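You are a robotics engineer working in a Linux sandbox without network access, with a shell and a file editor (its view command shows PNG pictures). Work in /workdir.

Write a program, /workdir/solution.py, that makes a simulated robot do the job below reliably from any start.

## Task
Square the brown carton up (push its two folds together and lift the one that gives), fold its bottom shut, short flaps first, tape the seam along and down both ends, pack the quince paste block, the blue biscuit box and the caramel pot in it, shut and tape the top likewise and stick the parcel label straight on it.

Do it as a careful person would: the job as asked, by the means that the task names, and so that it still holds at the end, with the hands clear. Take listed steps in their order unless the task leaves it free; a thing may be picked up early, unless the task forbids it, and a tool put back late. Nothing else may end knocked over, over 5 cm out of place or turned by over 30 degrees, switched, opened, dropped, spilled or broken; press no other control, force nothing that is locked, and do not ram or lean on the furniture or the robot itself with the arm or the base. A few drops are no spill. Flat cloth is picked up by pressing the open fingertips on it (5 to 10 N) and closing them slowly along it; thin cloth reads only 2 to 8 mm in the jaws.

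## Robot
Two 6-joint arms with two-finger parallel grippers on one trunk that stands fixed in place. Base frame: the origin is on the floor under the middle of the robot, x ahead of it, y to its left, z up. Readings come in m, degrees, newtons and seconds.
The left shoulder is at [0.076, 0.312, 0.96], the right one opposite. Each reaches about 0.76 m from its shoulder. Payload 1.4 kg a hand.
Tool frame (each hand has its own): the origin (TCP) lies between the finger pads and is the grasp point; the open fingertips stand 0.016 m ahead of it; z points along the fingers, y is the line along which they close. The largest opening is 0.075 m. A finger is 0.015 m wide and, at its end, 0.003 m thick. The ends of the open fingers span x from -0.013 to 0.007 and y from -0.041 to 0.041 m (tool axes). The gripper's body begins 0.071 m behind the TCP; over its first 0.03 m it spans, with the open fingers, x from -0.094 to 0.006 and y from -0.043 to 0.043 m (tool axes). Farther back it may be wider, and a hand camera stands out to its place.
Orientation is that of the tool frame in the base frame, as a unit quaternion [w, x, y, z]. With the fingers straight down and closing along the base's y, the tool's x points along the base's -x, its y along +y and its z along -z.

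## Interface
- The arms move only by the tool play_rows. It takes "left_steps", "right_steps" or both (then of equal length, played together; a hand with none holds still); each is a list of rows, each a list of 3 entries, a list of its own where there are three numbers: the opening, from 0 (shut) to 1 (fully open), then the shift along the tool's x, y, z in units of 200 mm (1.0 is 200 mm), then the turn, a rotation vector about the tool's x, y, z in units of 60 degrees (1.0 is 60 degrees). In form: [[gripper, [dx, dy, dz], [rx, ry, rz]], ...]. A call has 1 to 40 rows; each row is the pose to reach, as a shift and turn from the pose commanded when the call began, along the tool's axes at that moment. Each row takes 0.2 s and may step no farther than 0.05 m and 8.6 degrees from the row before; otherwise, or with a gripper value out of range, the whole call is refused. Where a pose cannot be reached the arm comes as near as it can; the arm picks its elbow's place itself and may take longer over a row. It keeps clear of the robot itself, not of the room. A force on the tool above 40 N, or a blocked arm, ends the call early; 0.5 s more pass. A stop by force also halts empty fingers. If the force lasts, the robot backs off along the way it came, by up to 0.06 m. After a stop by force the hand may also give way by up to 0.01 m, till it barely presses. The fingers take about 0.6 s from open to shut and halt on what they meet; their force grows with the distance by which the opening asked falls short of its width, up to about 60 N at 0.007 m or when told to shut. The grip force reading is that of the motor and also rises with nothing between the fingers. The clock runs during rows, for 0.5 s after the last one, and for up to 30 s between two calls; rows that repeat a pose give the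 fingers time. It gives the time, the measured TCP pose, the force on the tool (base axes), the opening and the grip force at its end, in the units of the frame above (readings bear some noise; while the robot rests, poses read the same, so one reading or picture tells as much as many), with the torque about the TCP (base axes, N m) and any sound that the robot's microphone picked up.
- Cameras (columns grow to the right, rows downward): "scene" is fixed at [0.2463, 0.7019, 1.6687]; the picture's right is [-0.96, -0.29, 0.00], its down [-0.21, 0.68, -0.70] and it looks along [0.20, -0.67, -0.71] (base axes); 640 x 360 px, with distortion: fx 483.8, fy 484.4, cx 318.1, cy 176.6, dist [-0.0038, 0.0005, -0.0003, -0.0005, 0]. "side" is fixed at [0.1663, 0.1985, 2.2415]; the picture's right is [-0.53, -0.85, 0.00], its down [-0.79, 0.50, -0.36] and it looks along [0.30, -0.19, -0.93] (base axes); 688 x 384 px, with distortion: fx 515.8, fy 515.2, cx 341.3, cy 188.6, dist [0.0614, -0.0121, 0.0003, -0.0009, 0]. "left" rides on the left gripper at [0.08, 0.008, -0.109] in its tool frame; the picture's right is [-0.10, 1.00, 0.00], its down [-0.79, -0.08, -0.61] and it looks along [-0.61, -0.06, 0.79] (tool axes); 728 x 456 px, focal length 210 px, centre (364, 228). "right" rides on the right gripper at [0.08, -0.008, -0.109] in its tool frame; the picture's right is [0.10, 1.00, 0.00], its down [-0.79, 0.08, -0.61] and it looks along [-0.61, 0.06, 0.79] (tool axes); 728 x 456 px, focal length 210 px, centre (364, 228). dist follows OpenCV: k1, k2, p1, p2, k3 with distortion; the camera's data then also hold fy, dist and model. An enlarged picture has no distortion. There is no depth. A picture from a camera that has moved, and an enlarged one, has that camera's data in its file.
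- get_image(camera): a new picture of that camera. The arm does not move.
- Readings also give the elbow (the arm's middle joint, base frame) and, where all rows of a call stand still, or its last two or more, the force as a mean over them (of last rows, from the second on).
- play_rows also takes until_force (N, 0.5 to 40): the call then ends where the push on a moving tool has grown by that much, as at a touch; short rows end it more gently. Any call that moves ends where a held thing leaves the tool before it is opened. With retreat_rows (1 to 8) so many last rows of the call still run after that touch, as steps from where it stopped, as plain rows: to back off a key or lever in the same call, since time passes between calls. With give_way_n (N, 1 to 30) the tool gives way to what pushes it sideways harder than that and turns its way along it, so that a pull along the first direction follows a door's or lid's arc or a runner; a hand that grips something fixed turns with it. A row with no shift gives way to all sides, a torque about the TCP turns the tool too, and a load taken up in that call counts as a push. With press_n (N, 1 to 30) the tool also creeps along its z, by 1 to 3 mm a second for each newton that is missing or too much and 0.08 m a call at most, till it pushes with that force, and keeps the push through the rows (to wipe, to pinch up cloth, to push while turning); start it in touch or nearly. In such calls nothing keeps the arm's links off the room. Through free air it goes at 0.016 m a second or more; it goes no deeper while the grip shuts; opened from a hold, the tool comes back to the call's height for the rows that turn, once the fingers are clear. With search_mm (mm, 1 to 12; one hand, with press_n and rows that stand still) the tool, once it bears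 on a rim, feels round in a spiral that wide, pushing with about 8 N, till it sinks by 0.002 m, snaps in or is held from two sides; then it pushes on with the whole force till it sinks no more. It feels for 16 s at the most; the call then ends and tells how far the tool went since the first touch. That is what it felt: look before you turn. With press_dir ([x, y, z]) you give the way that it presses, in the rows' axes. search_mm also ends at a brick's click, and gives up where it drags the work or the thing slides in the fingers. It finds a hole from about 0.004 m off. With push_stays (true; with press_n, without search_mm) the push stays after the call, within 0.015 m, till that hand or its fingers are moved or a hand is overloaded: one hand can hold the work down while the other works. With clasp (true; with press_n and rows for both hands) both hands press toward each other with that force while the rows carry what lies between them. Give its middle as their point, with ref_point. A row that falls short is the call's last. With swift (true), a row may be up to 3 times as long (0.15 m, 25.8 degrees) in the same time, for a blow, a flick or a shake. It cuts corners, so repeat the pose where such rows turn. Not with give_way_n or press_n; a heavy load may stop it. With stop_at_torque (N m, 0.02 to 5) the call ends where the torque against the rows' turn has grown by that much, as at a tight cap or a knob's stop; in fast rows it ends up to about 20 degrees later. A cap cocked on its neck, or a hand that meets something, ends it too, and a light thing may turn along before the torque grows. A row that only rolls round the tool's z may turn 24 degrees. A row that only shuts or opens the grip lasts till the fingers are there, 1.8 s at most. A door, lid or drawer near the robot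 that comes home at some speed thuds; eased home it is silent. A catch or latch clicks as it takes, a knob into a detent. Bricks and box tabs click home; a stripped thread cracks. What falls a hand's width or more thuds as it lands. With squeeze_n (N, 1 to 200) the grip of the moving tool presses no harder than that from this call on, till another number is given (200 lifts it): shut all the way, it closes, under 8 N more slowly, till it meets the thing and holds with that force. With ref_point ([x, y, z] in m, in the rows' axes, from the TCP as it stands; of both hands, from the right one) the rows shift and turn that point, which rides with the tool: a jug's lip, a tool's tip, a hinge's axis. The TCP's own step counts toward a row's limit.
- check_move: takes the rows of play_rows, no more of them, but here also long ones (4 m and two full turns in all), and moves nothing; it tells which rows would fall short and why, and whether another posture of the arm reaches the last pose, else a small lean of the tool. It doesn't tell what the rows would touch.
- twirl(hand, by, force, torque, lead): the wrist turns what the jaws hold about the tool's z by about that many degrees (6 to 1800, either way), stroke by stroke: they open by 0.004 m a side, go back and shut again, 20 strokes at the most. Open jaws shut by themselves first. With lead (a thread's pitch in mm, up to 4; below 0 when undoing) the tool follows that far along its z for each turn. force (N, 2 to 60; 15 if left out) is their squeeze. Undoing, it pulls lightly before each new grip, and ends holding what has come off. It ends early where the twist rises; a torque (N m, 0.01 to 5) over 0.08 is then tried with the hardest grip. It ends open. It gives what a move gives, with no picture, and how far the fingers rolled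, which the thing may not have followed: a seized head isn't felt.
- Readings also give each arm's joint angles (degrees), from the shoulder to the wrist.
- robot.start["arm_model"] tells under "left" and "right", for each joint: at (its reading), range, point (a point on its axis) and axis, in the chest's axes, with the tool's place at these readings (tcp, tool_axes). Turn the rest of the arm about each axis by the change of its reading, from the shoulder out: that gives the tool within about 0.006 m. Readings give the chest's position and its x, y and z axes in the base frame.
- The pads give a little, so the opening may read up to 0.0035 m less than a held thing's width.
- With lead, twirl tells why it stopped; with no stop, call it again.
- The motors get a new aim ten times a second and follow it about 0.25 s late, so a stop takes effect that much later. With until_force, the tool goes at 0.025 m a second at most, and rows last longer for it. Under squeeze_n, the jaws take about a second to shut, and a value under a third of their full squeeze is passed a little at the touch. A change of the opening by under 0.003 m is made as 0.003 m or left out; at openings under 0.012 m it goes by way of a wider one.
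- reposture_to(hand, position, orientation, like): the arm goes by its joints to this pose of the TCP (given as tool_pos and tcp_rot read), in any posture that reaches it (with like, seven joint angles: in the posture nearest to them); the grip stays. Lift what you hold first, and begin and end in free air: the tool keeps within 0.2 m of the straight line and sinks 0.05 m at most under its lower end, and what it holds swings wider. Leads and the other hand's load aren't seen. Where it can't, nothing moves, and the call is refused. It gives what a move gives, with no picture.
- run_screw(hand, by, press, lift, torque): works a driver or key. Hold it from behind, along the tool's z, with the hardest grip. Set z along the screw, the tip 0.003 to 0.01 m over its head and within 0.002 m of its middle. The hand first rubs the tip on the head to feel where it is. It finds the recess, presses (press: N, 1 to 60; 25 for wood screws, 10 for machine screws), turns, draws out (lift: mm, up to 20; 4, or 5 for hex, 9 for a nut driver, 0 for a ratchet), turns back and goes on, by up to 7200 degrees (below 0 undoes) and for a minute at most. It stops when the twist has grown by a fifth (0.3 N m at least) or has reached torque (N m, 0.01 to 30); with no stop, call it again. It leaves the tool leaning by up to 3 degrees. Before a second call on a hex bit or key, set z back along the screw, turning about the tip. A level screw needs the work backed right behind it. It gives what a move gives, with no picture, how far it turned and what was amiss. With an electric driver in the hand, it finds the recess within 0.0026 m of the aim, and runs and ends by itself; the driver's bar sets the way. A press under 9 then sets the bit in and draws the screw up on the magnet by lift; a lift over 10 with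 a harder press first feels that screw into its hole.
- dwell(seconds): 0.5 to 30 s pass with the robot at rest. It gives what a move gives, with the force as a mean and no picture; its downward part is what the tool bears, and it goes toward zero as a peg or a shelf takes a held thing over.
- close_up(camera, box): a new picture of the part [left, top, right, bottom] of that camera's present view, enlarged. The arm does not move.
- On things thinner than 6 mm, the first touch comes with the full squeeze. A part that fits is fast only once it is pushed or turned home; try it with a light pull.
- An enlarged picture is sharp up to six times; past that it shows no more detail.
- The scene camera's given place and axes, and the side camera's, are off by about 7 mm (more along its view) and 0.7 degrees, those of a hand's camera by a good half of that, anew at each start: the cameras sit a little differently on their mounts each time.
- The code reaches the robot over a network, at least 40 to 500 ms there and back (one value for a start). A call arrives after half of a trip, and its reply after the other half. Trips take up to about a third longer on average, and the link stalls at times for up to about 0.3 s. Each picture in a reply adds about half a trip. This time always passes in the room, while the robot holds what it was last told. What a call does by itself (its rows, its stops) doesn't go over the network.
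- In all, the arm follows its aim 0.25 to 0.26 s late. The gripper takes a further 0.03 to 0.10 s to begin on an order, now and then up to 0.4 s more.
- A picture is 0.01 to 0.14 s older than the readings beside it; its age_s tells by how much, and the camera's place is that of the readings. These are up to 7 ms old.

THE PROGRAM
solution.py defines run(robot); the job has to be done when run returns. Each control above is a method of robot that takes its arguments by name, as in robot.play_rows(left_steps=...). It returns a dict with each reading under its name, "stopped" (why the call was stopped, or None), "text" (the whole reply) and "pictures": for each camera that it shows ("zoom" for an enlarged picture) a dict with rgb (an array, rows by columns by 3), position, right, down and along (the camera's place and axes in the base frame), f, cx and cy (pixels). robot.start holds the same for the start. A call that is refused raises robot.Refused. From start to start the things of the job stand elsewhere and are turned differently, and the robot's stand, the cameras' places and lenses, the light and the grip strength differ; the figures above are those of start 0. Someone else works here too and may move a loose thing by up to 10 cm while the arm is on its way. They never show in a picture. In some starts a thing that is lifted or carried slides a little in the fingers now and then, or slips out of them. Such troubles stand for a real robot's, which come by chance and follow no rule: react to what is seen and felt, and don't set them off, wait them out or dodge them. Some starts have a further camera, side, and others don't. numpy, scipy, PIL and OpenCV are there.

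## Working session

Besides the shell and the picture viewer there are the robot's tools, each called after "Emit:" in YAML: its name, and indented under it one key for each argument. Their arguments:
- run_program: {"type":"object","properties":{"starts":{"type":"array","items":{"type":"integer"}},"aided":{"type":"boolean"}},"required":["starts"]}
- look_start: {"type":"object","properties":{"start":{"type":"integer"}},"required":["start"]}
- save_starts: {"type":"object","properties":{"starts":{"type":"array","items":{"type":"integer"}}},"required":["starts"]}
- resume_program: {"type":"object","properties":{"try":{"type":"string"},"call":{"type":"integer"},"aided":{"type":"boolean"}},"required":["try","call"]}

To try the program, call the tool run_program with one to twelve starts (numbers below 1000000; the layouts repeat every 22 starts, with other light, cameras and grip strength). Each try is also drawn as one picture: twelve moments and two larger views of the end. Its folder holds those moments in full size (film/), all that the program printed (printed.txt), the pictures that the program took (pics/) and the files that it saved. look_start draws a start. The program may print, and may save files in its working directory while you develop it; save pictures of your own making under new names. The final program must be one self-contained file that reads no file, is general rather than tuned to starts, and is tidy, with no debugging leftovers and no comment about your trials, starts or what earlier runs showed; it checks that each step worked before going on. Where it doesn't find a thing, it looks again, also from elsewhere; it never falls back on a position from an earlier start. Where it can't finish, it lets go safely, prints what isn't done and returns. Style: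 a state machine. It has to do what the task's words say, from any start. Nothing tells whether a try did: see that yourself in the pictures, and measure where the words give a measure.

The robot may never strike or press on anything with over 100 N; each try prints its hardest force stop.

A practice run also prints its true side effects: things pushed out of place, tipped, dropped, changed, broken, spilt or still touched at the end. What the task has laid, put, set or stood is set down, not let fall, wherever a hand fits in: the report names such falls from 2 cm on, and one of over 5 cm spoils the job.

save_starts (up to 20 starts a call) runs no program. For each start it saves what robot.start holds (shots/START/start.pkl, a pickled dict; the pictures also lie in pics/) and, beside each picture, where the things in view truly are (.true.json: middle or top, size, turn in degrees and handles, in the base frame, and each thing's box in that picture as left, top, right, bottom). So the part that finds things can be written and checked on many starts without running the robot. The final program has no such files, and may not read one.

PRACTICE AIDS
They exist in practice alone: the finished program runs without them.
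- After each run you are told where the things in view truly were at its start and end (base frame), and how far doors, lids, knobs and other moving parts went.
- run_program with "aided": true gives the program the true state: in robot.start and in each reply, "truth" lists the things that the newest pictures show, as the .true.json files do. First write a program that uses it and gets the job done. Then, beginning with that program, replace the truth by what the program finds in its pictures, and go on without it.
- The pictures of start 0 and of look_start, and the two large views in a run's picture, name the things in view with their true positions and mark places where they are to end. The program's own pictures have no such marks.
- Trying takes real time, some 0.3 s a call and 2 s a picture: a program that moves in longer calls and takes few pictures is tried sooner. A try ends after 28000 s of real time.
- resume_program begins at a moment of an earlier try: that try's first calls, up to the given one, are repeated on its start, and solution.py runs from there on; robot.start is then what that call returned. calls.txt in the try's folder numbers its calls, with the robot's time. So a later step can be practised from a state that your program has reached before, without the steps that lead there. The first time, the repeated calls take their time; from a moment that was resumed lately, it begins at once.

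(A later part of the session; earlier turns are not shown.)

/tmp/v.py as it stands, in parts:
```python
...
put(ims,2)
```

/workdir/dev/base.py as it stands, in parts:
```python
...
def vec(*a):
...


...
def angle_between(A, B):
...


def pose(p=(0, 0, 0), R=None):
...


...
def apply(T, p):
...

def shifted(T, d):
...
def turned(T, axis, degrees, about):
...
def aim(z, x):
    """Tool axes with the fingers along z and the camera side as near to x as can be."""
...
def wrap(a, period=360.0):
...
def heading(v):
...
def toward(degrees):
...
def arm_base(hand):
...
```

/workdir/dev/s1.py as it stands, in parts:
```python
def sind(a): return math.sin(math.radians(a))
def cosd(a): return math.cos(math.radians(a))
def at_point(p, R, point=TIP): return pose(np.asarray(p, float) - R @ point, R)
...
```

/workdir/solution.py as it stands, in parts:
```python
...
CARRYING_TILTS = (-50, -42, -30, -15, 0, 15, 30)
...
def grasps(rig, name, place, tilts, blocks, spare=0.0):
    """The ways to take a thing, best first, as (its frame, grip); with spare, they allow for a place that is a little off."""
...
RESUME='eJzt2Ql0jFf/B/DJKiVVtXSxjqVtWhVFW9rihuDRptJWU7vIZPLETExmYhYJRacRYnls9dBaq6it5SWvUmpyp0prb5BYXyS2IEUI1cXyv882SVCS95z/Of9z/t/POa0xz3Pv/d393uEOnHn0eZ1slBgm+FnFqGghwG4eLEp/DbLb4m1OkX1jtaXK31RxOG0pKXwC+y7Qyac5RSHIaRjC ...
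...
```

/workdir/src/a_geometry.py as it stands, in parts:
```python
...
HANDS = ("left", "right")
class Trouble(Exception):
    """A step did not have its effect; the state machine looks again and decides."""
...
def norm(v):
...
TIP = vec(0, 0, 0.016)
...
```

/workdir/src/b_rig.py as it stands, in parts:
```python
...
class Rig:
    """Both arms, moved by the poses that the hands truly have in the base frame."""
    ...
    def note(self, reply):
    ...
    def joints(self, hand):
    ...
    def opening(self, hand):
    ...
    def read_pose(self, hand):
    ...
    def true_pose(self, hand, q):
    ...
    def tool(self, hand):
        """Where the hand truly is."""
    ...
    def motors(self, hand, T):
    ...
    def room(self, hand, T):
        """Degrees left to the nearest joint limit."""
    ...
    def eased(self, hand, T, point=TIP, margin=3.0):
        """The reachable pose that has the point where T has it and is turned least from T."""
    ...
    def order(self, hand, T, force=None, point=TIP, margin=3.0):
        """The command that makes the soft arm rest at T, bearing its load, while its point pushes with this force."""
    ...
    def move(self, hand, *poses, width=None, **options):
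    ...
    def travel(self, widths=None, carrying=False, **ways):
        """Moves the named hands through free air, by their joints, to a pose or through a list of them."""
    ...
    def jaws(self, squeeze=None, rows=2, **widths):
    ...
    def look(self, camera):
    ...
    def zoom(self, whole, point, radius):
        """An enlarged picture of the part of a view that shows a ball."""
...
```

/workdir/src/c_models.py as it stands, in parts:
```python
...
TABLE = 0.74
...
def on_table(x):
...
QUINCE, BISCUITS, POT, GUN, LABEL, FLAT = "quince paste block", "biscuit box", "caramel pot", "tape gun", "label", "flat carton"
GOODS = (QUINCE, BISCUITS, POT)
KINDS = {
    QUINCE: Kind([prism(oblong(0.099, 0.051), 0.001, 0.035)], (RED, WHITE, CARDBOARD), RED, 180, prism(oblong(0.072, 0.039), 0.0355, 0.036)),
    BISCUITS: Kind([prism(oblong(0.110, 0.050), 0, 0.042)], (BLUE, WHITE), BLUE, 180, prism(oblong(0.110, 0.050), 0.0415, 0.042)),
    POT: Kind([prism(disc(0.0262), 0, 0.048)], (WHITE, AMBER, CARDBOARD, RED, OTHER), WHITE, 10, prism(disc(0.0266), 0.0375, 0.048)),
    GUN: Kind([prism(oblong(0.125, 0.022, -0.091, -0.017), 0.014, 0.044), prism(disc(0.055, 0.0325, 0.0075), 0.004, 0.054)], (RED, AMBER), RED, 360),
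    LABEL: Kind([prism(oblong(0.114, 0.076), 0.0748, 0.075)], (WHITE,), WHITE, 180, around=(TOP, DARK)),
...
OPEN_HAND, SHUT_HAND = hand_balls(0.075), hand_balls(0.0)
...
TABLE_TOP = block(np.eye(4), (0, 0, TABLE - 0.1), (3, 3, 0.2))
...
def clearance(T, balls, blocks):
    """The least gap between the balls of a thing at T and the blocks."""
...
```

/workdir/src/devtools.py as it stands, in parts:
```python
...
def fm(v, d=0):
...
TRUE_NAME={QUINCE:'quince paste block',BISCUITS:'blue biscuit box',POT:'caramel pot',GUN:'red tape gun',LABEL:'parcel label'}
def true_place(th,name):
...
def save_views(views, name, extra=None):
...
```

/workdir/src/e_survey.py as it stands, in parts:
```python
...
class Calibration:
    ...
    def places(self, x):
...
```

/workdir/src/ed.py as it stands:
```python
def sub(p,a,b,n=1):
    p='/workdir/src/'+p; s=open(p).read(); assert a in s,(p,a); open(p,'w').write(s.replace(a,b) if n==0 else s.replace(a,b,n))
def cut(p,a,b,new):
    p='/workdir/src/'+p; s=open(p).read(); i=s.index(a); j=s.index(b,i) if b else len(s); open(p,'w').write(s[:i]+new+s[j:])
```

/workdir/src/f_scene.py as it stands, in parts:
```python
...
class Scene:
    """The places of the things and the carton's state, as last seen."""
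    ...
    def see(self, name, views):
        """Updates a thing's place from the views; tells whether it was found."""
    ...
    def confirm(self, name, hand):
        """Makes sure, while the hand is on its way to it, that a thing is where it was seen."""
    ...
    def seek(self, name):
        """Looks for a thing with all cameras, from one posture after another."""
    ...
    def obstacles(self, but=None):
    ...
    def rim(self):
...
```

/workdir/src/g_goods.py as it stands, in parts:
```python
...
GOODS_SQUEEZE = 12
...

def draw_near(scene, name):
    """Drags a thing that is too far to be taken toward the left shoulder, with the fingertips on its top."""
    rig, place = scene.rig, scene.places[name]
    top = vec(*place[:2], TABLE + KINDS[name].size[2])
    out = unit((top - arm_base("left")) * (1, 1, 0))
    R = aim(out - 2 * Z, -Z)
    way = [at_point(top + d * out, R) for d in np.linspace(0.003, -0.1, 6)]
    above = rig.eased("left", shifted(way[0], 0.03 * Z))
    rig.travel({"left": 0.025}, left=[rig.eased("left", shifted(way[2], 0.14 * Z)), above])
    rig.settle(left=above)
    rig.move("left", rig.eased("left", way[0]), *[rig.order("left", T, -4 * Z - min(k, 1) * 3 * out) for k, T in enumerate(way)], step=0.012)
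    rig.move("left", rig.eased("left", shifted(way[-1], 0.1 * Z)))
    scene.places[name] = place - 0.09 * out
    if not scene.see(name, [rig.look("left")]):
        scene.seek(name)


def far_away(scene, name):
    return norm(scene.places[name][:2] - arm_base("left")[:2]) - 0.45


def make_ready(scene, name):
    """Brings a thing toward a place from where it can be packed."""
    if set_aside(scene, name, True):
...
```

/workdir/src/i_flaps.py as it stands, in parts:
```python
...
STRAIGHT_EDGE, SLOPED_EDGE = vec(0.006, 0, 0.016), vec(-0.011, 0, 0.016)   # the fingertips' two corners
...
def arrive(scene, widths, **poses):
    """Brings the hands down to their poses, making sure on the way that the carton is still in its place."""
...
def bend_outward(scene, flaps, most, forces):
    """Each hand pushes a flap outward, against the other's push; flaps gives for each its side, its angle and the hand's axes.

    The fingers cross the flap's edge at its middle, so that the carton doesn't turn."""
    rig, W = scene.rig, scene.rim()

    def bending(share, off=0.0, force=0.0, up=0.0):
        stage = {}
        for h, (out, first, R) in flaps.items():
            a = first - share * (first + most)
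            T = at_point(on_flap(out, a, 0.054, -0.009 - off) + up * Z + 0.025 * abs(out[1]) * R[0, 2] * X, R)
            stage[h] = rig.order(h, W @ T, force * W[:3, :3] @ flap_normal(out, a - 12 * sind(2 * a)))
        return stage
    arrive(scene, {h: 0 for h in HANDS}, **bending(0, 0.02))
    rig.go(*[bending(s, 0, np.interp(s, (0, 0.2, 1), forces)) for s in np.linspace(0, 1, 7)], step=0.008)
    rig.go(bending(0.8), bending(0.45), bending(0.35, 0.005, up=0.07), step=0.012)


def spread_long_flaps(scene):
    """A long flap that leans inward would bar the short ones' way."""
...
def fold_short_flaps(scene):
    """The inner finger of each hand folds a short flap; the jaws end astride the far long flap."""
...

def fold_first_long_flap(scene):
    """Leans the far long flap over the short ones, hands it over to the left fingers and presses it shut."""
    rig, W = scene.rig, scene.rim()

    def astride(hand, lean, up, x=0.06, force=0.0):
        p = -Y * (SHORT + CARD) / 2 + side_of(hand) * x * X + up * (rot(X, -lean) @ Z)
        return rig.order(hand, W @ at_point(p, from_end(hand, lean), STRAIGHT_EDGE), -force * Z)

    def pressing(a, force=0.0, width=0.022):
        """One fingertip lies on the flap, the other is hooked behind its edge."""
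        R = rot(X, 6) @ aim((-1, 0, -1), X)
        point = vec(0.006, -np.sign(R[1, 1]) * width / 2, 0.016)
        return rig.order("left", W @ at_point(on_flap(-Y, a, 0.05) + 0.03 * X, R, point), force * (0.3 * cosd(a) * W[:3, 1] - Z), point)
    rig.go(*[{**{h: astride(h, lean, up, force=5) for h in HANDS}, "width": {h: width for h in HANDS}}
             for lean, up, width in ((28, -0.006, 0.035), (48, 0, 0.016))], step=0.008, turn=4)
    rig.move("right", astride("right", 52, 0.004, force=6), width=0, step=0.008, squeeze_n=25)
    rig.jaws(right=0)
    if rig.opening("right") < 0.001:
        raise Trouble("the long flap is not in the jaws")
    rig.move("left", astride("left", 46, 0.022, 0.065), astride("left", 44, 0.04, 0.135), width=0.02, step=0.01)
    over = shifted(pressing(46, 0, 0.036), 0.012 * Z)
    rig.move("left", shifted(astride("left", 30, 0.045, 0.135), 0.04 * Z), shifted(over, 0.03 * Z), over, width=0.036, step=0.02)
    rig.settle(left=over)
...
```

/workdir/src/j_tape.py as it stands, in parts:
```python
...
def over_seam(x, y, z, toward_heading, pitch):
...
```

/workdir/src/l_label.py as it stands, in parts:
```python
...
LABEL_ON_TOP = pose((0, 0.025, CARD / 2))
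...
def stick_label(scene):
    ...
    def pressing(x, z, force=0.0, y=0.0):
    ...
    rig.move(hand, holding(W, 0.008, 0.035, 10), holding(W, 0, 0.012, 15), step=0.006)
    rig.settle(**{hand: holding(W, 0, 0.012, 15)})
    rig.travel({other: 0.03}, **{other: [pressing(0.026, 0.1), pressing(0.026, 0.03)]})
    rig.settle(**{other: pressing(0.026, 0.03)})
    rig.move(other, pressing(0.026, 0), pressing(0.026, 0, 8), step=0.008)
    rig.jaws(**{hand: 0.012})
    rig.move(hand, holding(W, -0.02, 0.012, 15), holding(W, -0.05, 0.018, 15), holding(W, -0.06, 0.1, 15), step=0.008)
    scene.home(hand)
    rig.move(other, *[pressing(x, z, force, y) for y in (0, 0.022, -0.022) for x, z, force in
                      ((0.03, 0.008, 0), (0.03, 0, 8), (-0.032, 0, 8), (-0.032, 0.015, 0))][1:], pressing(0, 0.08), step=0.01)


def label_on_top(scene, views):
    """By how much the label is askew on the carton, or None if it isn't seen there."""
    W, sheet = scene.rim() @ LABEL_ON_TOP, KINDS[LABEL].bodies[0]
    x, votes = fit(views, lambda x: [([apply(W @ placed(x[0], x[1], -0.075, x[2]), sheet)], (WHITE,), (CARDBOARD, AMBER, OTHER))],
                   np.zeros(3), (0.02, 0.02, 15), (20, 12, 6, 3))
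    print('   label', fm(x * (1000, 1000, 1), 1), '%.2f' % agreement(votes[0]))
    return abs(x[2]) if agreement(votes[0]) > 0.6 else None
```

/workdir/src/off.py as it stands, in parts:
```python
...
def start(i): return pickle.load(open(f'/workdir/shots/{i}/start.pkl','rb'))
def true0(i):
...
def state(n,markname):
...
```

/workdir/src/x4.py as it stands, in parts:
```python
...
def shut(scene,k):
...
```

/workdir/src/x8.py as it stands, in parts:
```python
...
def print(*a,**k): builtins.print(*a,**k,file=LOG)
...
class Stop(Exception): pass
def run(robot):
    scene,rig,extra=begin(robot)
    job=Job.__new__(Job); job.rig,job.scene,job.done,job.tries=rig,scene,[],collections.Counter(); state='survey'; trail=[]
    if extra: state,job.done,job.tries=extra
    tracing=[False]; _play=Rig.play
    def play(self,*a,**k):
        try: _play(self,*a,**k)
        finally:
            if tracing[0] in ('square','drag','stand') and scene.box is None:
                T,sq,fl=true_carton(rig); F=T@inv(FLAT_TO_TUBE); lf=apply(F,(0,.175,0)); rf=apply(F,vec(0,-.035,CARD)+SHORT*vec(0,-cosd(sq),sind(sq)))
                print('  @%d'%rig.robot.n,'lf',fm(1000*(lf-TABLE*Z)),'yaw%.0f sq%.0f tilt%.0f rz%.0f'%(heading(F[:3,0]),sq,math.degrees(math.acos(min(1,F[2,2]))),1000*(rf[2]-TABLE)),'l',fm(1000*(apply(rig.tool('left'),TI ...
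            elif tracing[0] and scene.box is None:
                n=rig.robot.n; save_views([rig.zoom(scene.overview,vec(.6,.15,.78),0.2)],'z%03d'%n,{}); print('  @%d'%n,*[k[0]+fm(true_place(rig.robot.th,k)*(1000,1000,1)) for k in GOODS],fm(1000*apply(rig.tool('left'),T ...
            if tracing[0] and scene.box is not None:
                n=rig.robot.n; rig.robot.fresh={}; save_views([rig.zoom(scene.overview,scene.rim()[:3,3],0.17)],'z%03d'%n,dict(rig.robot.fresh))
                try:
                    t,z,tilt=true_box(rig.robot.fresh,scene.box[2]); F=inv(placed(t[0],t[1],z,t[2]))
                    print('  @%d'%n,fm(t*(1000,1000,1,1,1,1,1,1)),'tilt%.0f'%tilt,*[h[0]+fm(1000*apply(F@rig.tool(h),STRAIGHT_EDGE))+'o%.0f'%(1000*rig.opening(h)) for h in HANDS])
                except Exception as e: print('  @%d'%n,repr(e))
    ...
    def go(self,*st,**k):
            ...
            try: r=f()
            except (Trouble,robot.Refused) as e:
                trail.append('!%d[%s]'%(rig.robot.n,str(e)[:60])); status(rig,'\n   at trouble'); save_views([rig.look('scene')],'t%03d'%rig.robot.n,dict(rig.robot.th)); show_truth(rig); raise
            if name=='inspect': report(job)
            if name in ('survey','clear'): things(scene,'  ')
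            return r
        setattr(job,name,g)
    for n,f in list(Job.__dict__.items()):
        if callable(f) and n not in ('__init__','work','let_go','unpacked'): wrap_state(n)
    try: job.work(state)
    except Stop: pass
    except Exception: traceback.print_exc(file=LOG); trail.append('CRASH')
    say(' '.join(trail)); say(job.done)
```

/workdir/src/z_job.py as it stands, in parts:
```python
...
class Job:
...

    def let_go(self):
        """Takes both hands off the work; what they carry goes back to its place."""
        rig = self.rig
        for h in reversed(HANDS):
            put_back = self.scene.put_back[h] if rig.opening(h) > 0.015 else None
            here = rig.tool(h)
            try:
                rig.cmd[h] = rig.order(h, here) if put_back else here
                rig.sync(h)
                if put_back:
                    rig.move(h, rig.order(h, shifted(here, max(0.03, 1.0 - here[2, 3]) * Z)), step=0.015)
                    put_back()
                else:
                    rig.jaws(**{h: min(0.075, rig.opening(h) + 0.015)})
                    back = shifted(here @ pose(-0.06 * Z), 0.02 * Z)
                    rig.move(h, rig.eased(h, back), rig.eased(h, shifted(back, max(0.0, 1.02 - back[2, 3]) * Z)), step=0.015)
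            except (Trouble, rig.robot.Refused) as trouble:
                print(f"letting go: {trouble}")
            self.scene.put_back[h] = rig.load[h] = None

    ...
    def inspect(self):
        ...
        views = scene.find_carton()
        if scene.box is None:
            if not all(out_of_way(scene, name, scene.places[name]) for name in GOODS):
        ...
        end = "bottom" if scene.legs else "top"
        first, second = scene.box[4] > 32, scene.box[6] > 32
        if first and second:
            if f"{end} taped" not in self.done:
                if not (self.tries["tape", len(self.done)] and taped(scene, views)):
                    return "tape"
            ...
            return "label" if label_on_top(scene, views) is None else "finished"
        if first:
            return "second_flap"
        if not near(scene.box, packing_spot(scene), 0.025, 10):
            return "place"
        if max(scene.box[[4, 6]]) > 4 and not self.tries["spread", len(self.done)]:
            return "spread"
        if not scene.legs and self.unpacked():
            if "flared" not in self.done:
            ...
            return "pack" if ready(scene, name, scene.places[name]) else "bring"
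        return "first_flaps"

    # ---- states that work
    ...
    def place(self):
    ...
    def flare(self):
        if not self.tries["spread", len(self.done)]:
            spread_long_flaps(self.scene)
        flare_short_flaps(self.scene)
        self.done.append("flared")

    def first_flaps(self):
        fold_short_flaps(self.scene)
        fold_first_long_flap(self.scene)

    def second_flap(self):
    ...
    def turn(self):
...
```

```bash
cd /workdir/src; cat > /tmp/e.py <<'E'
from ed import *
sub('i_flaps.py',' + 0.025 * abs(out[1]) * R[0, 2] * X, R)',', R)')
sub('i_flaps.py',''' and the hand's axes.

    The fingers cross the flap's edge at its middle, so that the carton doesn't turn."""''',''' and the hand's axes."""''')
sub('i_flaps.py','''    rig.go(*[{**{h: astride(h, lean, up, force=5) for h in HANDS}, "width": {h: width for h in HANDS}}
             for lean, up, width in ((28, -0.006, 0.035),''','''    if half_folded(scene):
        arrive(scene, {h: 0.04 for h in HANDS}, **{h: astride(h, scene.box[4], 0.085) for h in HANDS})
    else:
        fold_short_flaps(scene)
    rig.go(*[{**{h: astride(h, lean, up, force=5) for h in HANDS}, "width": {h: width for h in HANDS}}
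             for lean, up, width in ((max(28, scene.box[4]), -0.006, 0.035),''')
sub('i_flaps.py','''def fold_first_long_flap(scene):
    """Leans the far long flap over the short ones, hands it over to the left fingers and presses it shut."""''','''def half_folded(scene):
    """Whether the far long flap already keeps the short ones down."""
    return scene.box[4] > 14 and min(scene.box[[5, 7]]) > 70


def fold_first_flaps(scene):
    """Folds the short flaps, leans the far long flap over them, hands it over to the left fingers and presses it shut."""''')
sub('z_job.py','''        fold_short_flaps(self.scene)
        fold_first_long_flap(self.scene)
''','''        fold_first_flaps(self.scene)
''')
sub('z_job.py','''        first, second = scene.box[4] > 32, scene.box[6] > 32
        if first and second:
''','''        if scene.box[6] > 41:
''')
sub('z_job.py','''        if first:
''','''        if scene.box[4] > 41:
''')
sub('z_job.py','''        if max(scene.box[[4, 6]]) > 4 and not self.tries["spread", len(self.done)]:
            return "spread"
''','')
sub('z_job.py','''        return "first_flaps"
''','''        barred = not scene.legs or max(scene.box[[4, 6]]) > 5 or self.tried("first_flaps")
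        if barred and not half_folded(scene) and self.tried("spread") <= self.tried("first_flaps"):
            return "spread"
        return "first_flaps"
''')
sub('z_job.py','''        if not self.tries["spread", len(self.done)]:
            spread_long_flaps(self.scene)
''','')
sub('z_job.py','self.tries["tape", len(self.done)]','self.tried("tape")')
sub('z_job.py','''    def let_go(self):''','''    def tried(self, state):
        return self.tries[state, len(self.done)]

    def let_go(self):''')
E
PYTHONPATH=. python3 /tmp/e.py; cd ../runs; grep -A60 "MARK label" 080_start5/log.txt | cut -c1-150; echo; head -50 080_start8/log.txt | cut -c1-220
```

```text
MARK label716 t1316
  @717 (487,-181,-10,90,90,90,90,90) tilt0 l(-230,418,215)o0 r(85,173,49)o35
   confirm label (2,-1,-0)
  @721 (487,-181,-10,90,90,90,90,90) tilt0 l(-230,418,215)o0 r(85,172,-21)o35
  @723 (487,-181,-10,90,90,90,90,90) tilt0 l(-230,418,215)o0 r(125,167,-27)o35
  @725 (487,-181,-10,90,90,90,90,90) tilt0 l(-230,418,215)o0 r(127,168,-24)o0
  @727 (487,-181,-10,90,90,90,90,90) tilt0 l(-230,418,215)o0 r(88,173,101)o0
  @729 (487,-181,-10,90,90,90,90,90) tilt0 l(-230,418,215)o0 r(-32,21,73)o0
  @732 (486,-181,-10,90,90,90,90,90) tilt0 l(-229,418,215)o0 r(-42,19,11)o0
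  @734 (485,-180,-10,90,90,90,90,90) tilt0 l(-228,418,215)o0 r(-42,20,12)o0
  @736 (485,-180,-10,90,90,nan,90,90) tilt0 l(25,29,34)o30 r(-42,20,12)o0
  @738 (485,-180,-10,90,90,nan,90,90) tilt0 l(23,29,26)o30 r(-42,20,13)o0
  @740 (485,-180,-10,90,90,nan,90,90) tilt0 l(23,27,30)o30 r(-42,20,13)o0
  @742 (485,-180,-11,90,90,nan,90,90) tilt0 l(29,22,17)o30 r(-42,20,12)o0
  @744 (485,-180,-11,90,90,nan,90,90) tilt0 l(28,22,16)o30 r(-42,21,17)o12
  @746 (485,-180,-11,90,90,nan,90,90) tilt0 l(28,22,16)o30 r(-102,20,97)o12
  @748 (485,-180,-11,90,90,nan,90,90) tilt0 l(28,23,15)o30 r(-127,-177,236)o12
  @752 (450,-159,-8,90,90,90,90,90) tilt0 l(35,10,79)o30 r(-98,-186,236)o12
   label (1.9,-2.2,-0.5) 0.89
   box (450,-159,-8,90,90,90,90,90) e (-2,3,0,0,-9,-6,-6,0)  a0.98
   true label (1,24,2) yaw-0 tilt 0 (2,2)
The job is done.

   B(494,55,-56)e(-2,-1,-0) Q(765,149,-93)e(-3,-2,-1) C(484,167,0)e(-1,0,0)
MARK clear37 t36
  @38 q(768,151,88) b(496,56,-56) c(485,167,-101) (484,167,877)
  @41 q(768,151,88) b(496,56,-56) c(485,167,-101) (482,167,812)
  @43 q(768,151,88) b(496,56,-56) c(485,167,-101) (482,167,810)
  @46 q(768,151,88) b(496,56,-56) c(485,167,-101) (481,168,768)
  @48 q(768,151,88) b(496,56,-56) c(485,167,-101) (482,167,764)
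  @50 q(768,151,88) b(496,56,-56) c(484,168,-101) (482,168,761)
  @52 q(768,151,88) b(496,56,-56) c(431,333,3) (429,335,779)
   grip c (4,1,6) 0.67 T(-2,2,2)tilt1
  @55 q(768,151,88) b(496,56,-56) c(435,333,3) (433,335,772)
  @57 q(768,151,88) b(496,56,-56) c(437,333,3) (436,335,762)
  @59 q(768,151,88) b(496,56,-56) c(437,333,3) (436,334,760)
  @61 q(768,151,88) b(496,56,-56) c(437,333,3) (433,334,874)
  @64 q(768,151,88) b(496,56,-56) c(437,333,3) (494,52,868)
  @67 q(768,151,88) b(496,56,-56) c(437,333,3) (494,55,808)
  @69 q(768,151,88) b(496,56,-56) c(437,333,3) (492,56,802)
  @72 q(768,151,88) b(496,56,-56) c(437,333,3) (493,55,762)
  @74 q(768,151,88) b(496,56,-56) c(437,333,3) (493,56,758)
  @76 q(768,151,88) b(495,55,-55) c(437,333,3) (491,57,755)
  @78 q(768,151,88) b(589,333,-60) c(437,333,3) (588,335,775)
   grip b (-4,1,-0) 0.70 T(-3,-0,5)tilt0
  @81 q(768,151,88) b(588,335,-60) c(437,333,3) (586,337,769)
  @83 q(768,151,88) b(589,336,-60) c(437,333,3) (588,339,773)
  @85 q(768,151,88) b(588,336,-60) c(437,333,3) (586,338,755)
  @87 q(768,151,88) b(588,336,-60) c(437,333,3) (588,338,754)
  @89 q(768,151,88) b(588,336,-60) c(437,333,3) (586,337,876)
  @92 q(768,151,88) b(588,336,-60) c(437,333,3) (767,149,800)
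  @94 q(768,151,88) b(588,336,-60) c(437,333,3) (642,177,746)
  @96 q(768,151,88) b(588,336,-60) c(437,333,3) (668,172,871)
  @99 q(768,151,88) b(588,336,-60) c(437,333,3) (767,148,801)
  @101 q(769,151,89) b(588,336,-60) c(437,333,3) (643,175,746)
  @103 q(769,151,89) b(588,336,-60) c(437,333,3) (664,171,866)
  @106 q(769,151,89) b(588,336,-60) c(437,333,3) (765,147,798)
  @108 q(769,151,89) b(588,336,-60) c(437,333,3) (766,150,797)
  @110 q(769,151,89) b(588,336,-60) c(437,333,3) (764,149,796)
  @112 q(769,151,89) b(588,336,-60) c(437,333,3) (769,149,812)
  @114 q(769,151,89) b(588,336,-60) c(437,333,3) (640,177,745)
  @116 q(769,151,89) b(588,336,-60) c(437,333,3) (665,171,868)
  @119 q(769,151,89) b(588,336,-60) c(437,333,3) (764,151,802)
  @121 q(769,151,89) b(588,336,-60) c(437,333,3) (767,149,804)
  @123 q(769,151,89) b(588,336,-60) c(437,333,3) (764,148,795)
  @125 q(769,151,89) b(588,336,-60) c(437,333,3) (767,150,803)
  @127 q(769,151,89) b(588,336,-60) c(437,333,3) (644,176,747)
  @129 q(769,151,89) b(588,336,-60) c(437,333,3) (665,171,865)
  @132 q(769,151,89) b(588,336,-60) c(437,333,3) (769,150,801)
  @134 q(769,151,89) b(588,336,-60) c(437,333,3) (764,150,791)
  @136 q(769,151,89) b(588,336,-60) c(437,333,3) (766,149,803)
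  @138 q(769,151,89) b(588,336,-60) c(437,333,3) (767,148,807)
  @140 q(769,151,89) b(588,336,-60) c(437,333,3) (640,176,745)
```

```bash
cd /workdir/src; cat > /tmp/t1.py <<'E'
exec(open('/workdir/src/off.py').read())
sc=state('80:5','label716'); scene=sc[0] if isinstance(sc,tuple) else sc; rig=scene.rig
W=scene.rim()@LABEL_ON_TOP
for hd,p in ((-70,55),(-50,55),(-35,55),(-35,45),(-50,45),(-20,50),(-70,40)):
    T=W@over_seam(.026,0,0,hd,p); E=rig.eased('left',T,STRAIGHT_EDGE)
    print(hd,p,'room %.0f'%rig.room('left',T),fm(rig.motors('left',T)),'eased by %.0f'%angle_between(T,E),fm(rig.motors('left',E)),'y',fm(E[:3,1],2),fm(rig.motors('left',rig.order('left',T,-8*Z,STRAIGHT_EDGE))))
E
python3 /tmp/t1.py; python3 v.py 80:5 z744 z752
```

```text
-70 55 room -55 (40,78,-30,64,68,-34) eased by 12 (41,72,28,42,69,-31) y (0.97,0.23,0.11) (41,76,30,49,71,-30)
-50 55 room -40 (42,78,-15,59,79,-14) eased by 9 (42,72,28,41,80,-13) y (0.86,0.51,0.04) (42,76,30,48,81,-13)
-35 55 room -37 (44,78,-12,57,89,-1) eased by 8 (44,72,28,41,89,-1) y (0.71,0.70,0.00) (44,76,30,48,89,-1)
-35 45 room 13 (44,67,38,33,89,-1) eased by 0 (44,67,38,33,89,-1) y (0.71,0.70,0.00) (44,71,40,41,89,-1)
-50 45 room 6 (41,71,31,38,76,-13) eased by 0 (41,71,31,38,76,-13) y (0.87,0.49,0.00) (41,74,33,46,77,-13)
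-20 50 room -22 (46,78,3,53,100,12) eased by 4 (46,72,28,41,99,12) y (0.51,0.86,-0.01) (46,76,30,48,99,12)
-70 40 room -12 (38,80,13,49,58,-30) eased by 1 (38,73,28,40,59,-30) y (0.98,0.17,0.01) (38,77,30,47,61,-30)
```

View /tmp/m.png

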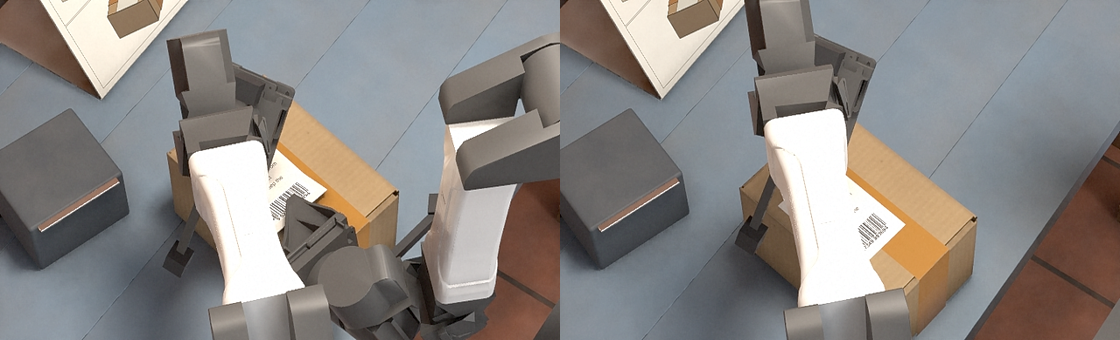

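```bash
cd /workdir/src; cat > /tmp/e.py <<'E'
from ed import *
cut('l_label.py','    rig.move(other, *[pressing(x, z, force, y) for y in','\n\ndef label_on_top','''    rig.move(other, pressing(0.026, 0.012), *[pressing(x, z, force, y) for x, y in ((-0.028, 0), (-0.028, 0.022), (0.026, 0.022), (0.026, -0.022), (-0.028, -0.022))
                                              for z, force in ((0.014, 0), (0, 8), (0.014, 0))], pressing(0, 0.08), step=0.01)
''')
E
PYTHONPATH=. python3 /tmp/e.py; cat > /tmp/t1.py <<'E'
exec(open('/workdir/src/off.py').read())
class R: pass
for i in range(22):
    r=R(); r.start=start(i); rig=Rig(r); scene=Scene(rig); th=true0(i)
    scene.places={n:true_place(th,n) for n in (*GOODS,LABEL)}
    o=[]
    for n in GOODS:
        p=scene.places[n]; d=p[:2]-arm_base('left')[:2]
        if not grasps(rig,n,p,CARRYING_TILTS,[b for b in scene.obstacles(n)][-2:],1) : o.append('%s%s d%.0f rel%.0f R%.0f g%d'%(n[0],fm(p*(1000,1000,1)),1000*norm(d),wrap(p[2]-heading(d),180),1000*norm(p[:2]-arm_base('right')[:2]),len(grasps(rig,n,p,CARRYING_TILTS,scene.obstacles(n)[-2:]))))
    if o: print(i,*o,'L',fm(scene.places[LABEL]*(1000,1000,1)))
E
python3 /tmp/t1.py; ls /workdir/shots | wc -l
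```

```text
8 q(768,151,88) d724 rel-80 R839 g0 L (756,-34,-10)
14 c(630,-91,-176) d691 rel38 R607 g0 L (665,10,0)
15 q(656,97,-137) d630 rel62 R716 g0 L (708,-81,0)
17 b(675,213,-93) d621 rel-85 R801 g0 L (670,68,-3)
40
```

```bash
cd /workdir/src; cat > /tmp/e.py <<'E'
from ed import *
cut('g_goods.py','def draw_near','def far_away','''def draw_near(scene, name):
    """Drags a thing that is too far to be taken toward the left shoulder, by its far edge or, failing that, by its top."""
    rig, place, (length, width, height) = scene.rig, scene.places[name], KINDS[name].size
    top = vec(*place[:2], TABLE + height)
    way = heading(top - arm_base("left"))
    out = toward(way)
    edge = width / 2 if name == POT else 1 / max(abs(2 * cosd(place[2] - way) / length), abs(2 * sind(place[2] - way) / width))
    holds = [(top + edge * out, pitch, 0.018) for pitch in range(55, 32, -2)] + [(top + d * out, 33, 0) for d in np.arange(edge, -0.2, -0.003)]
    point, T = next((point, T) for p, pitch, beyond in holds for point in [STRAIGHT_EDGE - beyond * Z]
                    for T in [at_point(p, aim(toward(way, pitch), -Z), point)] if rig.room("left", T) > 4)
    print('   draw', fm(1000 * (apply(T, point) - top)), fm(T[:3, 2], 2))
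    rig.travel({"left": 0.025}, left=[rig.eased("left", shifted(T, d)) for d in (0.14 * Z - 0.04 * out, 0.04 * Z)])
    scene.confirm(name, "left")
    rig.move("left", T, rig.order("left", T, -6 * Z, point),
             *[rig.order("left", shifted(T, -d * out), -DRAG * Z - 4 * out, point) for d in (0.005, 0.025, 0.045, 0.07)], step=0.008)
    rig.move("left", *[rig.eased("left", shifted(T, up * Z - 0.07 * out)) for up in (0, 0.1)], step=0.015)
    scene.places[name] = place - 0.07 * out
    if not scene.see(name, [rig.look("left")]):
        scene.seek(name)


DRAG = 8
''')
sub('x8.py','''    if extra: state,job.done,job.tries=extra
''','''    if extra: state,job.done,job.tries=extra
    if RESUME and abs(robot.start['t']-rig.now['t'])>15:
        rig.note(robot.start); rig.astray=set(HANDS)
        for h in HANDS: rig.sent[h],rig.cmd[h],rig.width[h]=rig.read_pose(h),rig.true_pose(h,rig.joints(h)),rig.opening(h)
        rig.look('scene'); rig.look('left')
        for n in GOODS:
            if n in scene.places and TRUE_NAME[n] in rig.robot.th: scene.places[n]=true_place(rig.robot.th,n)
''')
sub('x8.py',"fm(1000*apply(rig.tool('left'),TIP)))","fm(1000*apply(rig.tool('left'),STRAIGHT_EDGE)),fm(rig.now['left_wrist_force']))")
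sub('x8.py',"n=rig.robot.n; save_views([rig.zoom(scene.overview,vec(.6,.15,.78),0.2)],'z%03d'%n,{}); print","n=rig.robot.n; print")
sub('x8.py',"'let_go','unpacked'","'let_go','unpacked','tried'")
E
PYTHONPATH=. python3 /tmp/e.py; STOP=drag,square TRACE=clear,split python3 mk.py x8.py 80:8 clear37; sed -n 86,92p ../runs/080_start8/calls.txt | cut -c1-100; grep -a "\[.*play_rows" ../runs/080_start8/log.txt | head -5
```

```text
try 080_start8 call 37
86 75.8 s close_up
87 77.0 s play_rows
88 77.1 s close_up
89 78.7 s play_rows
90 78.8 s close_up
91 78.9 s get_image
92 82.0 s play_rows
   [166 play_rows] stopped in row 16 (left hand): the force on the tool passed its limit at 40 N (the readings are from after the stop)
   [267 play_rows] stopped in row 15 (left hand): the force on the tool passed its limit at 40 N (the readings are from after the stop)
```

Emit:
resume_program:
  try: "080_start8"
  call: 89
  aided: true

```text
start 8: the program ran to its end; ended at 251 s after 131 calls; force stops 4, the hardest at 115 N; side effects: none; picture: runs/084_start8/film.png
truly, at the start (base frame, m): brown carton middle [0.541, -0.153, 0.742], turned -90.0 degrees; quince paste block middle [0.768, 0.151, 0.758], turned 88.0 degrees; brown carton inside top [0.496, -0.153, 0.813], turned -90.0 degrees; blue biscuit box middle [0.496, 0.056, 0.761], turned -56.0 degrees; caramel pot middle [0.485, 0.167, 0.764], turned -101.0 degrees; parcel label middle [0.756, -0.034, 0.815], turned -100.0 degrees; brown carton front bottom flap middle [0.454, -0.153, 0.742], turned to 0.0 degrees (shut 90.0, open 0.0); brown carton left bottom flap middle [0.458, -0.118, 0.748], turned to 0.0 degrees (shut 90.0, open 0.0); brown carton back bottom flap middle [0.455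, -0.293, 0.751], turned to 0.0 degrees (shut 90.0, open 0.0); brown carton right bottom flap middle [0.459, -0.328, 0.744], turned to -0.0 degrees (shut 90.0, open 0.0); brown carton left wall middle [0.541, -0.118, 0.748], turned to 2.0 degrees (shut 90.0, open 0.0); brown carton back wall middle [0.541, -0.293, 0.751], turned to 178.0 degrees (shut 90.0, open 0.0); brown carton right wall middle [0.542, -0.328, 0.744], turned to 2.0 degrees (shut 90.0, open 0.0); brown carton left top flap middle [0.623, -0.117, 0.748], turned to 0.0 degrees (shut 90.0, open 0.0); brown carton front top flap middle [0.627, -0.152, 0.742], turned to 0.0 degrees (shut 90.0, open 0.0); brown carton back top flap middle [0.628, -0.292, 0.751], turned to 0.0 degrees (shut 90.0, open 0.0)
truly, at the end (base frame, m): brown carton middle [0.541, -0.153, 0.742], turned -90.0 degrees; quince paste block middle [0.768, 0.151, 0.758], turned 88.0 degrees; brown carton inside top [0.496, -0.153, 0.813], turned -90.0 degrees; blue biscuit box middle [0.588, 0.336, 0.761], turned -60.0 degrees; caramel pot middle [0.437, 0.333, 0.764], turned 3.0 degrees; parcel label middle [0.756, -0.034, 0.815], turned -100.0 degrees; brown carton back bottom flap middle [0.455, -0.293, 0.751], turned to 0.0 degrees (shut 90.0, open 0.0); brown carton right bottom flap middle [0.459, -0.328, 0.744], turned to -0.0 degrees (shut 90.0, open 0.0); brown carton back wall middle [0.541, -0.293, 0.751], turned to 178.0 degrees (shut 90.0, open 0.0); brown carton right wall middle [0.542, -0.328, 0.744], turned to 2.0 degrees (shut 90.0, open 0.0); brown carton front bottom flap middle [0.454, -0.153, 0.742], turned to 0.0 degrees (shut 90.0, open 0.0); brown carton left bottom flap middle [0.458, -0.118, 0.748],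 turned to 0.0 degrees (shut 90.0, open 0.0)
truly, parts that move: brown carton front bottom flap turns from 90 (shut) to 0 (open) degrees: 0 at the start, 0 to 0 on the way, 0 at the end; brown carton left bottom flap turns from 90 (shut) to 0 (open) degrees: 0 at the start, 0 to 0 on the way, 0 at the end; brown carton back bottom flap turns from 90 (shut) to 0 (open) degrees: 0 at the start, 0 to 0 on the way, 0 at the end; brown carton right bottom flap turns from 90 (shut) to 0 (open) degrees: -0 at the start, -0 to -0 on the way, -0 at the end; brown carton left wall turns from 90 (shut) to 0 (open) degrees: 2 at the start, 2 to 2 on the way, 2 at the end; brown carton back wall turns from 90 (shut) to 0 (open) degrees: 178 at the start, 178 to 178 on the way, 178 at the end; brown carton right wall turns from 90 (shut) to 0 (open) degrees: 2 at the start, 2 to 2 on the way, 2 at the end; brown carton left top flap turns from 90 (shut) to 0 (open) degrees: 0 at the start, 0 to 0 on the way, 0 at the end
clear !59[stopped in row 3 (left hand): the force on the tool passed i] clear !79[stopped in row 3 (left hand): the force on the tool passed i] clear !111[stopped in row 3 (left hand): the force on the tool passed i] clear !155[stopped in row 3 (left hand): the force on the tool passed i]
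[]
```

```bash
cd /workdir/runs; head -50 084_start8/log.txt | sed 's/b([^)]*) c([^)]*)//' | cut -c1-200; grep -a -c . 084_start8/log.txt
```

```text
MARK clear39 t79
   draw (-7,1,0) (0.82,-0.17,-0.54)
  @41 q(768,151,88)  (761,155,813) (-9,3,1)
   confirm quince paste block (-3,-2,-0)
  @44 q(768,151,88)  (762,152,779) (-2,1,-0)
  @45 q(768,151,88)  (763,152,779) (1,0,6)
  @46 q(768,151,88)  (756,155,780) (1,0,10)
  @47 q(768,151,88)  (710,164,744) (-5,0,10)
  @48 q(768,151,88)  (700,164,743) (5,-2,7)
  @49 q(768,151,88)  (676,172,745) (9,-2,3)
  @50 q(768,151,88)  (689,170,766) (4,-1,-2)
  @51 q(768,151,88)  (692,170,868) (5,-1,-2)
   draw (-4,1,0) (0.82,-0.17,-0.54)
  @53 q(768,151,88)  (758,153,813) (-7,2,1)
   confirm quince paste block (1,-0,-1)
  @56 q(768,151,88)  (763,153,779) (8,-2,-1)
  @57 q(768,151,88)  (763,151,780) (3,-0,6)
  @58 q(768,151,88)  (755,153,780) (0,1,10)
   [59 play_rows] stopped in row 3 (left hand): the force on the tool passed its limit at 115 N (the readings are from after the stop)
  @59 q(768,151,88)  (713,163,744) (-0,0,-0)

   at trouble L p(704,164,759) e(0,0,-0) 0.0d F(-0,0,-0) o23.9 | R p(317,-338,1108) e(0,0,-0) 0.1d F(0,0,-0) o0.0
 T: sq2.0  p(541,-153,814) x(1.00,0.00,-0.00) y(-0.00,1.00,0.00)
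clear: stopped in row 3 (left hand): the force on the tool passed its limit at 115 N (the readings are from after the stop); the commanded pose is now the measured one
  @62 q(768,151,88)  (711,163,743) (-0,1,0)
  @63 q(768,151,88)  (711,163,743) (0,-0,0)
  @64 q(768,151,88)  (711,163,743) (0,-0,1)
  @66 q(768,151,88)  (710,163,742) (-0,0,0)
  @67 q(768,151,88)  (666,172,796) (6,-1,-2)
  @68 q(768,151,88)  (665,173,1010) (-5,1,-1)
   tube (538,-224,0,2) e (-3,-1,-0,-0) tilt0 a0.98
MARK clear72 t122
   draw (-4,1,0) (0.82,-0.17,-0.54)
  @73 q(768,151,88)  (758,152,812) (-7,2,0)
   confirm quince paste block (0,-1,0)
  @76 q(768,151,88)  (761,151,777) (-1,1,1)
  @77 q(768,151,88)  (762,150,779) (-5,1,7)
  @78 q(768,151,88)  (754,153,779) (-1,0,12)
   [79 play_rows] stopped in row 3 (left hand): the force on the tool passed its limit at 84 N (the readings are from after the stop)
  @79 q(768,151,88)  (714,161,746) (2,-1,-1)

   at trouble L p(706,163,761) e(0,-0,-0) 0.0d F(2,-1,-1) o24.2 | R p(316,-339,1110) e(1,-0,3) 0.4d F(0,-1,-1) o15.1
 T: sq2.0  p(541,-153,814) x(1.00,0.00,-0.00) y(-0.00,1.00,0.00)
clear: stopped in row 3 (left hand): the force on the tool passed its limit at 84 N (the readings are from after the stop); the commanded pose is now the measured one
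  @82 q(768,151,88)  (713,161,744) (2,-1,-0)
  @83 q(768,151,88)  (713,161,744) (1,-1,0)
  @84 q(768,151,88)  (713,161,744) (1,0,-1)
  @86 q(768,151,88)  (712,161,744) (-0,1,-1)
  @87 q(768,151,88)  (668,172,799) (3,-1,-2)
  @88 q(768,151,88)  (668,172,1009) (-2,1,-2)
121
```

```bash
cd /workdir/src; cat > /tmp/e.py <<'E'
from ed import *
cut('g_goods.py','def draw_near','def far_away','''def draw_near(scene, name):
    """Drags a thing that is too far to be lifted by its near end; one that lies crosswise is turned by a push on that end instead."""
    rig, place, (length, width, _) = scene.rig, scene.places[name], KINDS[name].size
    middle = vec(*place[:2], TABLE + 0.03)
    way = heading(middle - arm_base("left"))
    askew = 0 if name == POT else wrap(place[2] - way, 180)
    sense = math.copysign(1, askew)
    end, side = -toward(way + askew), toward(way + askew + 90 * sense)

    def hand(p, finger=0):
        point = SLOPED_EDGE + finger * 0.0375 * Y
        return rig.eased("left", at_point(p, aim(toward(way + np.clip(askew, -18, 18), 45), -Z), point), point)
    if abs(askew) < 38:
        move = pose(-0.12 * toward(way))
        path = [hand(middle + (length / 2 - 0.034) * end + s * move[:3, 3]) for s in np.linspace(0, 1, 5)]
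    else:
        touch, pivot = middle + length / 2 * end + (width / 2 - 0.016) * side, middle - 0.03 * side - 0.015 * end
        turns = [turned(np.eye(4), Z, a, pivot) for a in np.linspace(0, 20 * sense - askew, 7)]
        move, path = turns[-1], [hand(touch + 0.012 * end, -sense)] + [hand(apply(T, touch - 0.01 * end), -sense) for T in turns]
    print('   draw %.0f' % askew, fm(path[0][:3, 2], 2), fm([1000 * clearance(T, OPEN_HAND, scene.obstacles(name) + [TABLE_TOP]) for T in path]))
    if min(clearance(T, OPEN_HAND, scene.obstacles(name) + [TABLE_TOP]) for T in path) < 0:
        raise Trouble(f"the {name} is out of reach")
    above = rig.eased("left", shifted(path[0], 0.045 * Z))
    rig.travel({"left": 0.075}, left=[rig.eased("left", shifted(above, 0.1 * Z - 0.04 * toward(way))), above])
    scene.confirm(name, "left")
    rig.move("left", path[0], step=0.006)
    if abs(askew) < 38:
        rig.jaws(GOODS_SQUEEZE, left=0)
    rig.move("left", *path[1:], step=0.01)
    rig.jaws(left=0.075)
    rig.move("left", *[rig.eased("left", shifted(path[-1], up * Z)) for up in (0.04, 0.12)], step=0.015)
    S = move @ on_table(place)
    scene.places[name] = vec(*S[:2, 3], heading(S[:3, 0]))
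    if not scene.see(name, [rig.look("left")]):
        scene.seek(name)


''')
E
PYTHONPATH=. python3 /tmp/e.py; STOP=drag,square TRACE=clear,split python3 mk.py x8.py 80:8 clear37
```

```text
try 080_start8 call 37
```

Emit:
resume_program:
  try: "080_start8"
  call: 89
  aided: true

```text
start 8: the program ran to its end; ended at 243 s after 182 calls; force stops 0; side effects: none; picture: runs/085_start8/film.png
truly, at the start (base frame, m): brown carton middle [0.541, -0.153, 0.742], turned -90.0 degrees; quince paste block middle [0.768, 0.151, 0.758], turned 88.0 degrees; brown carton inside top [0.496, -0.153, 0.813], turned -90.0 degrees; blue biscuit box middle [0.496, 0.056, 0.761], turned -56.0 degrees; caramel pot middle [0.485, 0.167, 0.764], turned -101.0 degrees; parcel label middle [0.756, -0.034, 0.815], turned -100.0 degrees; brown carton front bottom flap middle [0.454, -0.153, 0.742], turned to 0.0 degrees (shut 90.0, open 0.0); brown carton left bottom flap middle [0.458, -0.118, 0.748], turned to 0.0 degrees (shut 90.0, open 0.0); brown carton back bottom flap middle [0.455, -0.293, 0.751], turned to 0.0 degrees (shut 90.0, open 0.0); brown carton right bottom flap middle [0.459, -0.328, 0.744], turned to -0.0 degrees (shut 90.0, open 0.0); brown carton left wall middle [0.541, -0.118, 0.748], turned to 2.0 degrees (shut 90.0, open 0.0); brown carton back wall middle [0.541, -0.293, 0.751], turned to 178.0 degrees (shut 90.0, open 0.0); brown carton right wall middle [0.542, -0.328, 0.744], turned to 2.0 degrees (shut 90.0, open 0.0); brown carton left top flap middle [0.623, -0.117, 0.748], turned to 0.0 degrees (shut 90.0, open 0.0); brown carton front top flap middle [0.627, -0.152, 0.742], turned to 0.0 degrees (shut 90.0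, open 0.0); brown carton back top flap middle [0.628, -0.292, 0.751], turned to 0.0 degrees (shut 90.0, open 0.0)
truly, at the end (base frame, m): brown carton middle [0.541, -0.153, 0.742], turned -90.0 degrees; quince paste block middle [0.789, 0.077, 0.758], turned 120.0 degrees; brown carton inside top [0.496, -0.153, 0.813], turned -90.0 degrees; blue biscuit box middle [0.588, 0.336, 0.761], turned -60.0 degrees; caramel pot middle [0.437, 0.333, 0.764], turned 3.0 degrees; parcel label middle [0.756, -0.034, 0.815], turned -100.0 degrees; brown carton back bottom flap middle [0.455, -0.293, 0.751], turned to 0.0 degrees (shut 90.0, open 0.0); brown carton right bottom flap middle [0.459, -0.328, 0.744], turned to -0.0 degrees (shut 90.0, open 0.0); brown carton back wall middle [0.541, -0.293, 0.751], turned to 178.0 degrees (shut 90.0, open 0.0); brown carton right wall middle [0.542, -0.328, 0.744], turned to 2.0 degrees (shut 90.0, open 0.0); brown carton front bottom flap middle [0.454, -0.153, 0.742], turned to 0.0 degrees (shut 90.0, open 0.0); brown carton left bottom flap middle [0.458, -0.118, 0.748], turned to 0.0 degrees (shut 90.0, open 0.0)
truly, parts that move: brown carton front bottom flap turns from 90 (shut) to 0 (open) degrees: 0 at the start, 0 to 0 on the way, 0 at the end; brown carton left bottom flap turns from 90 (shut) to 0 (open) degrees: 0 at the start, 0 to 0 on the way, 0 at the end; brown carton back bottom flap turns from 90 (shut) to 0 (open) degrees: 0 at the start, 0 to 0 on the way, 0 at the end; brown carton right bottom flap turns from 90 (shut) to 0 (open) degrees: -0 at the start, -0 to -0 on the way, -0 at the end; brown carton left wall turns from 90 (shut) to 0 (open) degrees: 2 at the start, 2 to 2 on the way, 2 at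 the end; brown carton back wall turns from 90 (shut) to 0 (open) degrees: 178 at the start, 178 to 178 on the way, 178 at the end; brown carton right wall turns from 90 (shut) to 0 (open) degrees: 2 at the start, 2 to 2 on the way, 2 at the end; brown carton left top flap turns from 90 (shut) to 0 (open) degrees: 0 at the start, 0 to 0 on the way, 0 at the end
clear !167[the quince paste block is out of reach] clear !180[the quince paste block is out of reach] clear !193[the quince paste block is out of reach] clear !206[the quince paste block is out of reach]
[]
```

```bash
cd /workdir/runs; head -48 085_start8/log.txt | sed 's/b([^)]*) c([^)]*)//' | cut -c1-200; grep -a -c . 085_start8/log.txt
```

```text
MARK clear39 t79
   draw -80 (0.66,-0.35,-0.67) (6,15,17,19,19,19,19,19)
  @41 q(768,151,88)  (729,188,799) (-9,2,1)
   confirm quince paste block (-2,-3,-1)
  @44 q(768,151,88)  (733,189,764) (7,1,0)
  @45 q(768,149,88)  (733,169,756) (2,1,-0)
  @46 q(767,146,91)  (723,164,755) (4,0,-1)
  @47 q(766,138,94)  (716,156,754) (7,-2,-2)
  @48 q(766,131,98)  (708,146,753) (3,-0,-1)
  @49 q(766,122,101)  (704,136,752) (-4,2,0)
  @50 q(769,115,104)  (700,119,755) (-1,1,-0)
  @51 q(769,115,104)  (702,104,764) (-4,1,0)
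  @52 q(769,115,104)  (702,104,764) (-2,1,-0)
  @53 q(769,115,104)  (699,105,788) (-0,1,0)
  @54 q(769,115,104)  (701,105,868) (-1,1,-1)
  @57 q(769,115,104)  (337,267,1052) (2,-2,2)
  @62 q(769,115,104)  (336,267,1051) (1,-0,0)
   draw -58 (0.59,-0.38,-0.71) (19,17,17,18,19,19,18,18)
  @63 q(769,115,104)  (705,144,804) (-3,1,1)
   confirm quince paste block (0,-1,-5)
  @66 q(769,115,104)  (709,144,762) (-7,1,1)
  @67 q(770,113,104)  (715,128,760) (1,0,0)
  @68 q(771,109,105)  (711,124,755) (6,-1,-2)
  @69 q(771,105,108)  (707,117,756) (3,-0,0)
  @70 q(773,100,110)  (704,109,756) (8,-2,-3)
  @71 q(774,95,112)  (703,103,757) (-3,3,0)
  @72 q(776,92,113)  (701,91,759) (-8,2,1)
  @73 q(776,92,113)  (701,82,760) (8,-2,-2)
  @74 q(776,92,113)  (700,82,758) (1,-0,0)
  @75 q(776,92,113)  (699,82,790) (1,0,-0)
  @76 q(776,92,113)  (700,83,867) (-3,1,-1)
   draw -47 (0.59,-0.40,-0.70) (19,15,16,16,16,16,16,16)
  @78 q(776,92,113)  (701,117,802) (-9,1,0)
   confirm quince paste block (3,0,-3)
  @81 q(776,92,113)  (706,115,761) (6,-2,-2)
  @82 q(778,89,114)  (715,100,758) (-4,2,1)
  @83 q(779,87,115)  (711,97,751) (-6,3,1)
  @84 q(780,83,116)  (709,90,753) (-6,2,1)
  @85 q(782,80,118)  (708,86,755) (-2,1,-0)
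  @86 q(783,78,119)  (707,82,754) (-3,3,0)
  @87 q(783,78,119)  (707,82,752) (-1,2,0)
  @88 q(784,78,119)  (704,77,745) (-6,1,1)
  @89 q(784,78,119)  (706,70,749) (2,-0,0)
  @90 q(784,78,119)  (706,71,786) (-7,2,1)
  @91 q(784,78,119)  (706,67,866) (-5,2,-1)
   draw -40 (0.60,-0.41,-0.69) (17,14,14,14,14,14,14,14)
  @93 q(784,78,119)  (700,98,797) (-8,1,0)
   confirm quince paste block (4,-1,-4)
163
```

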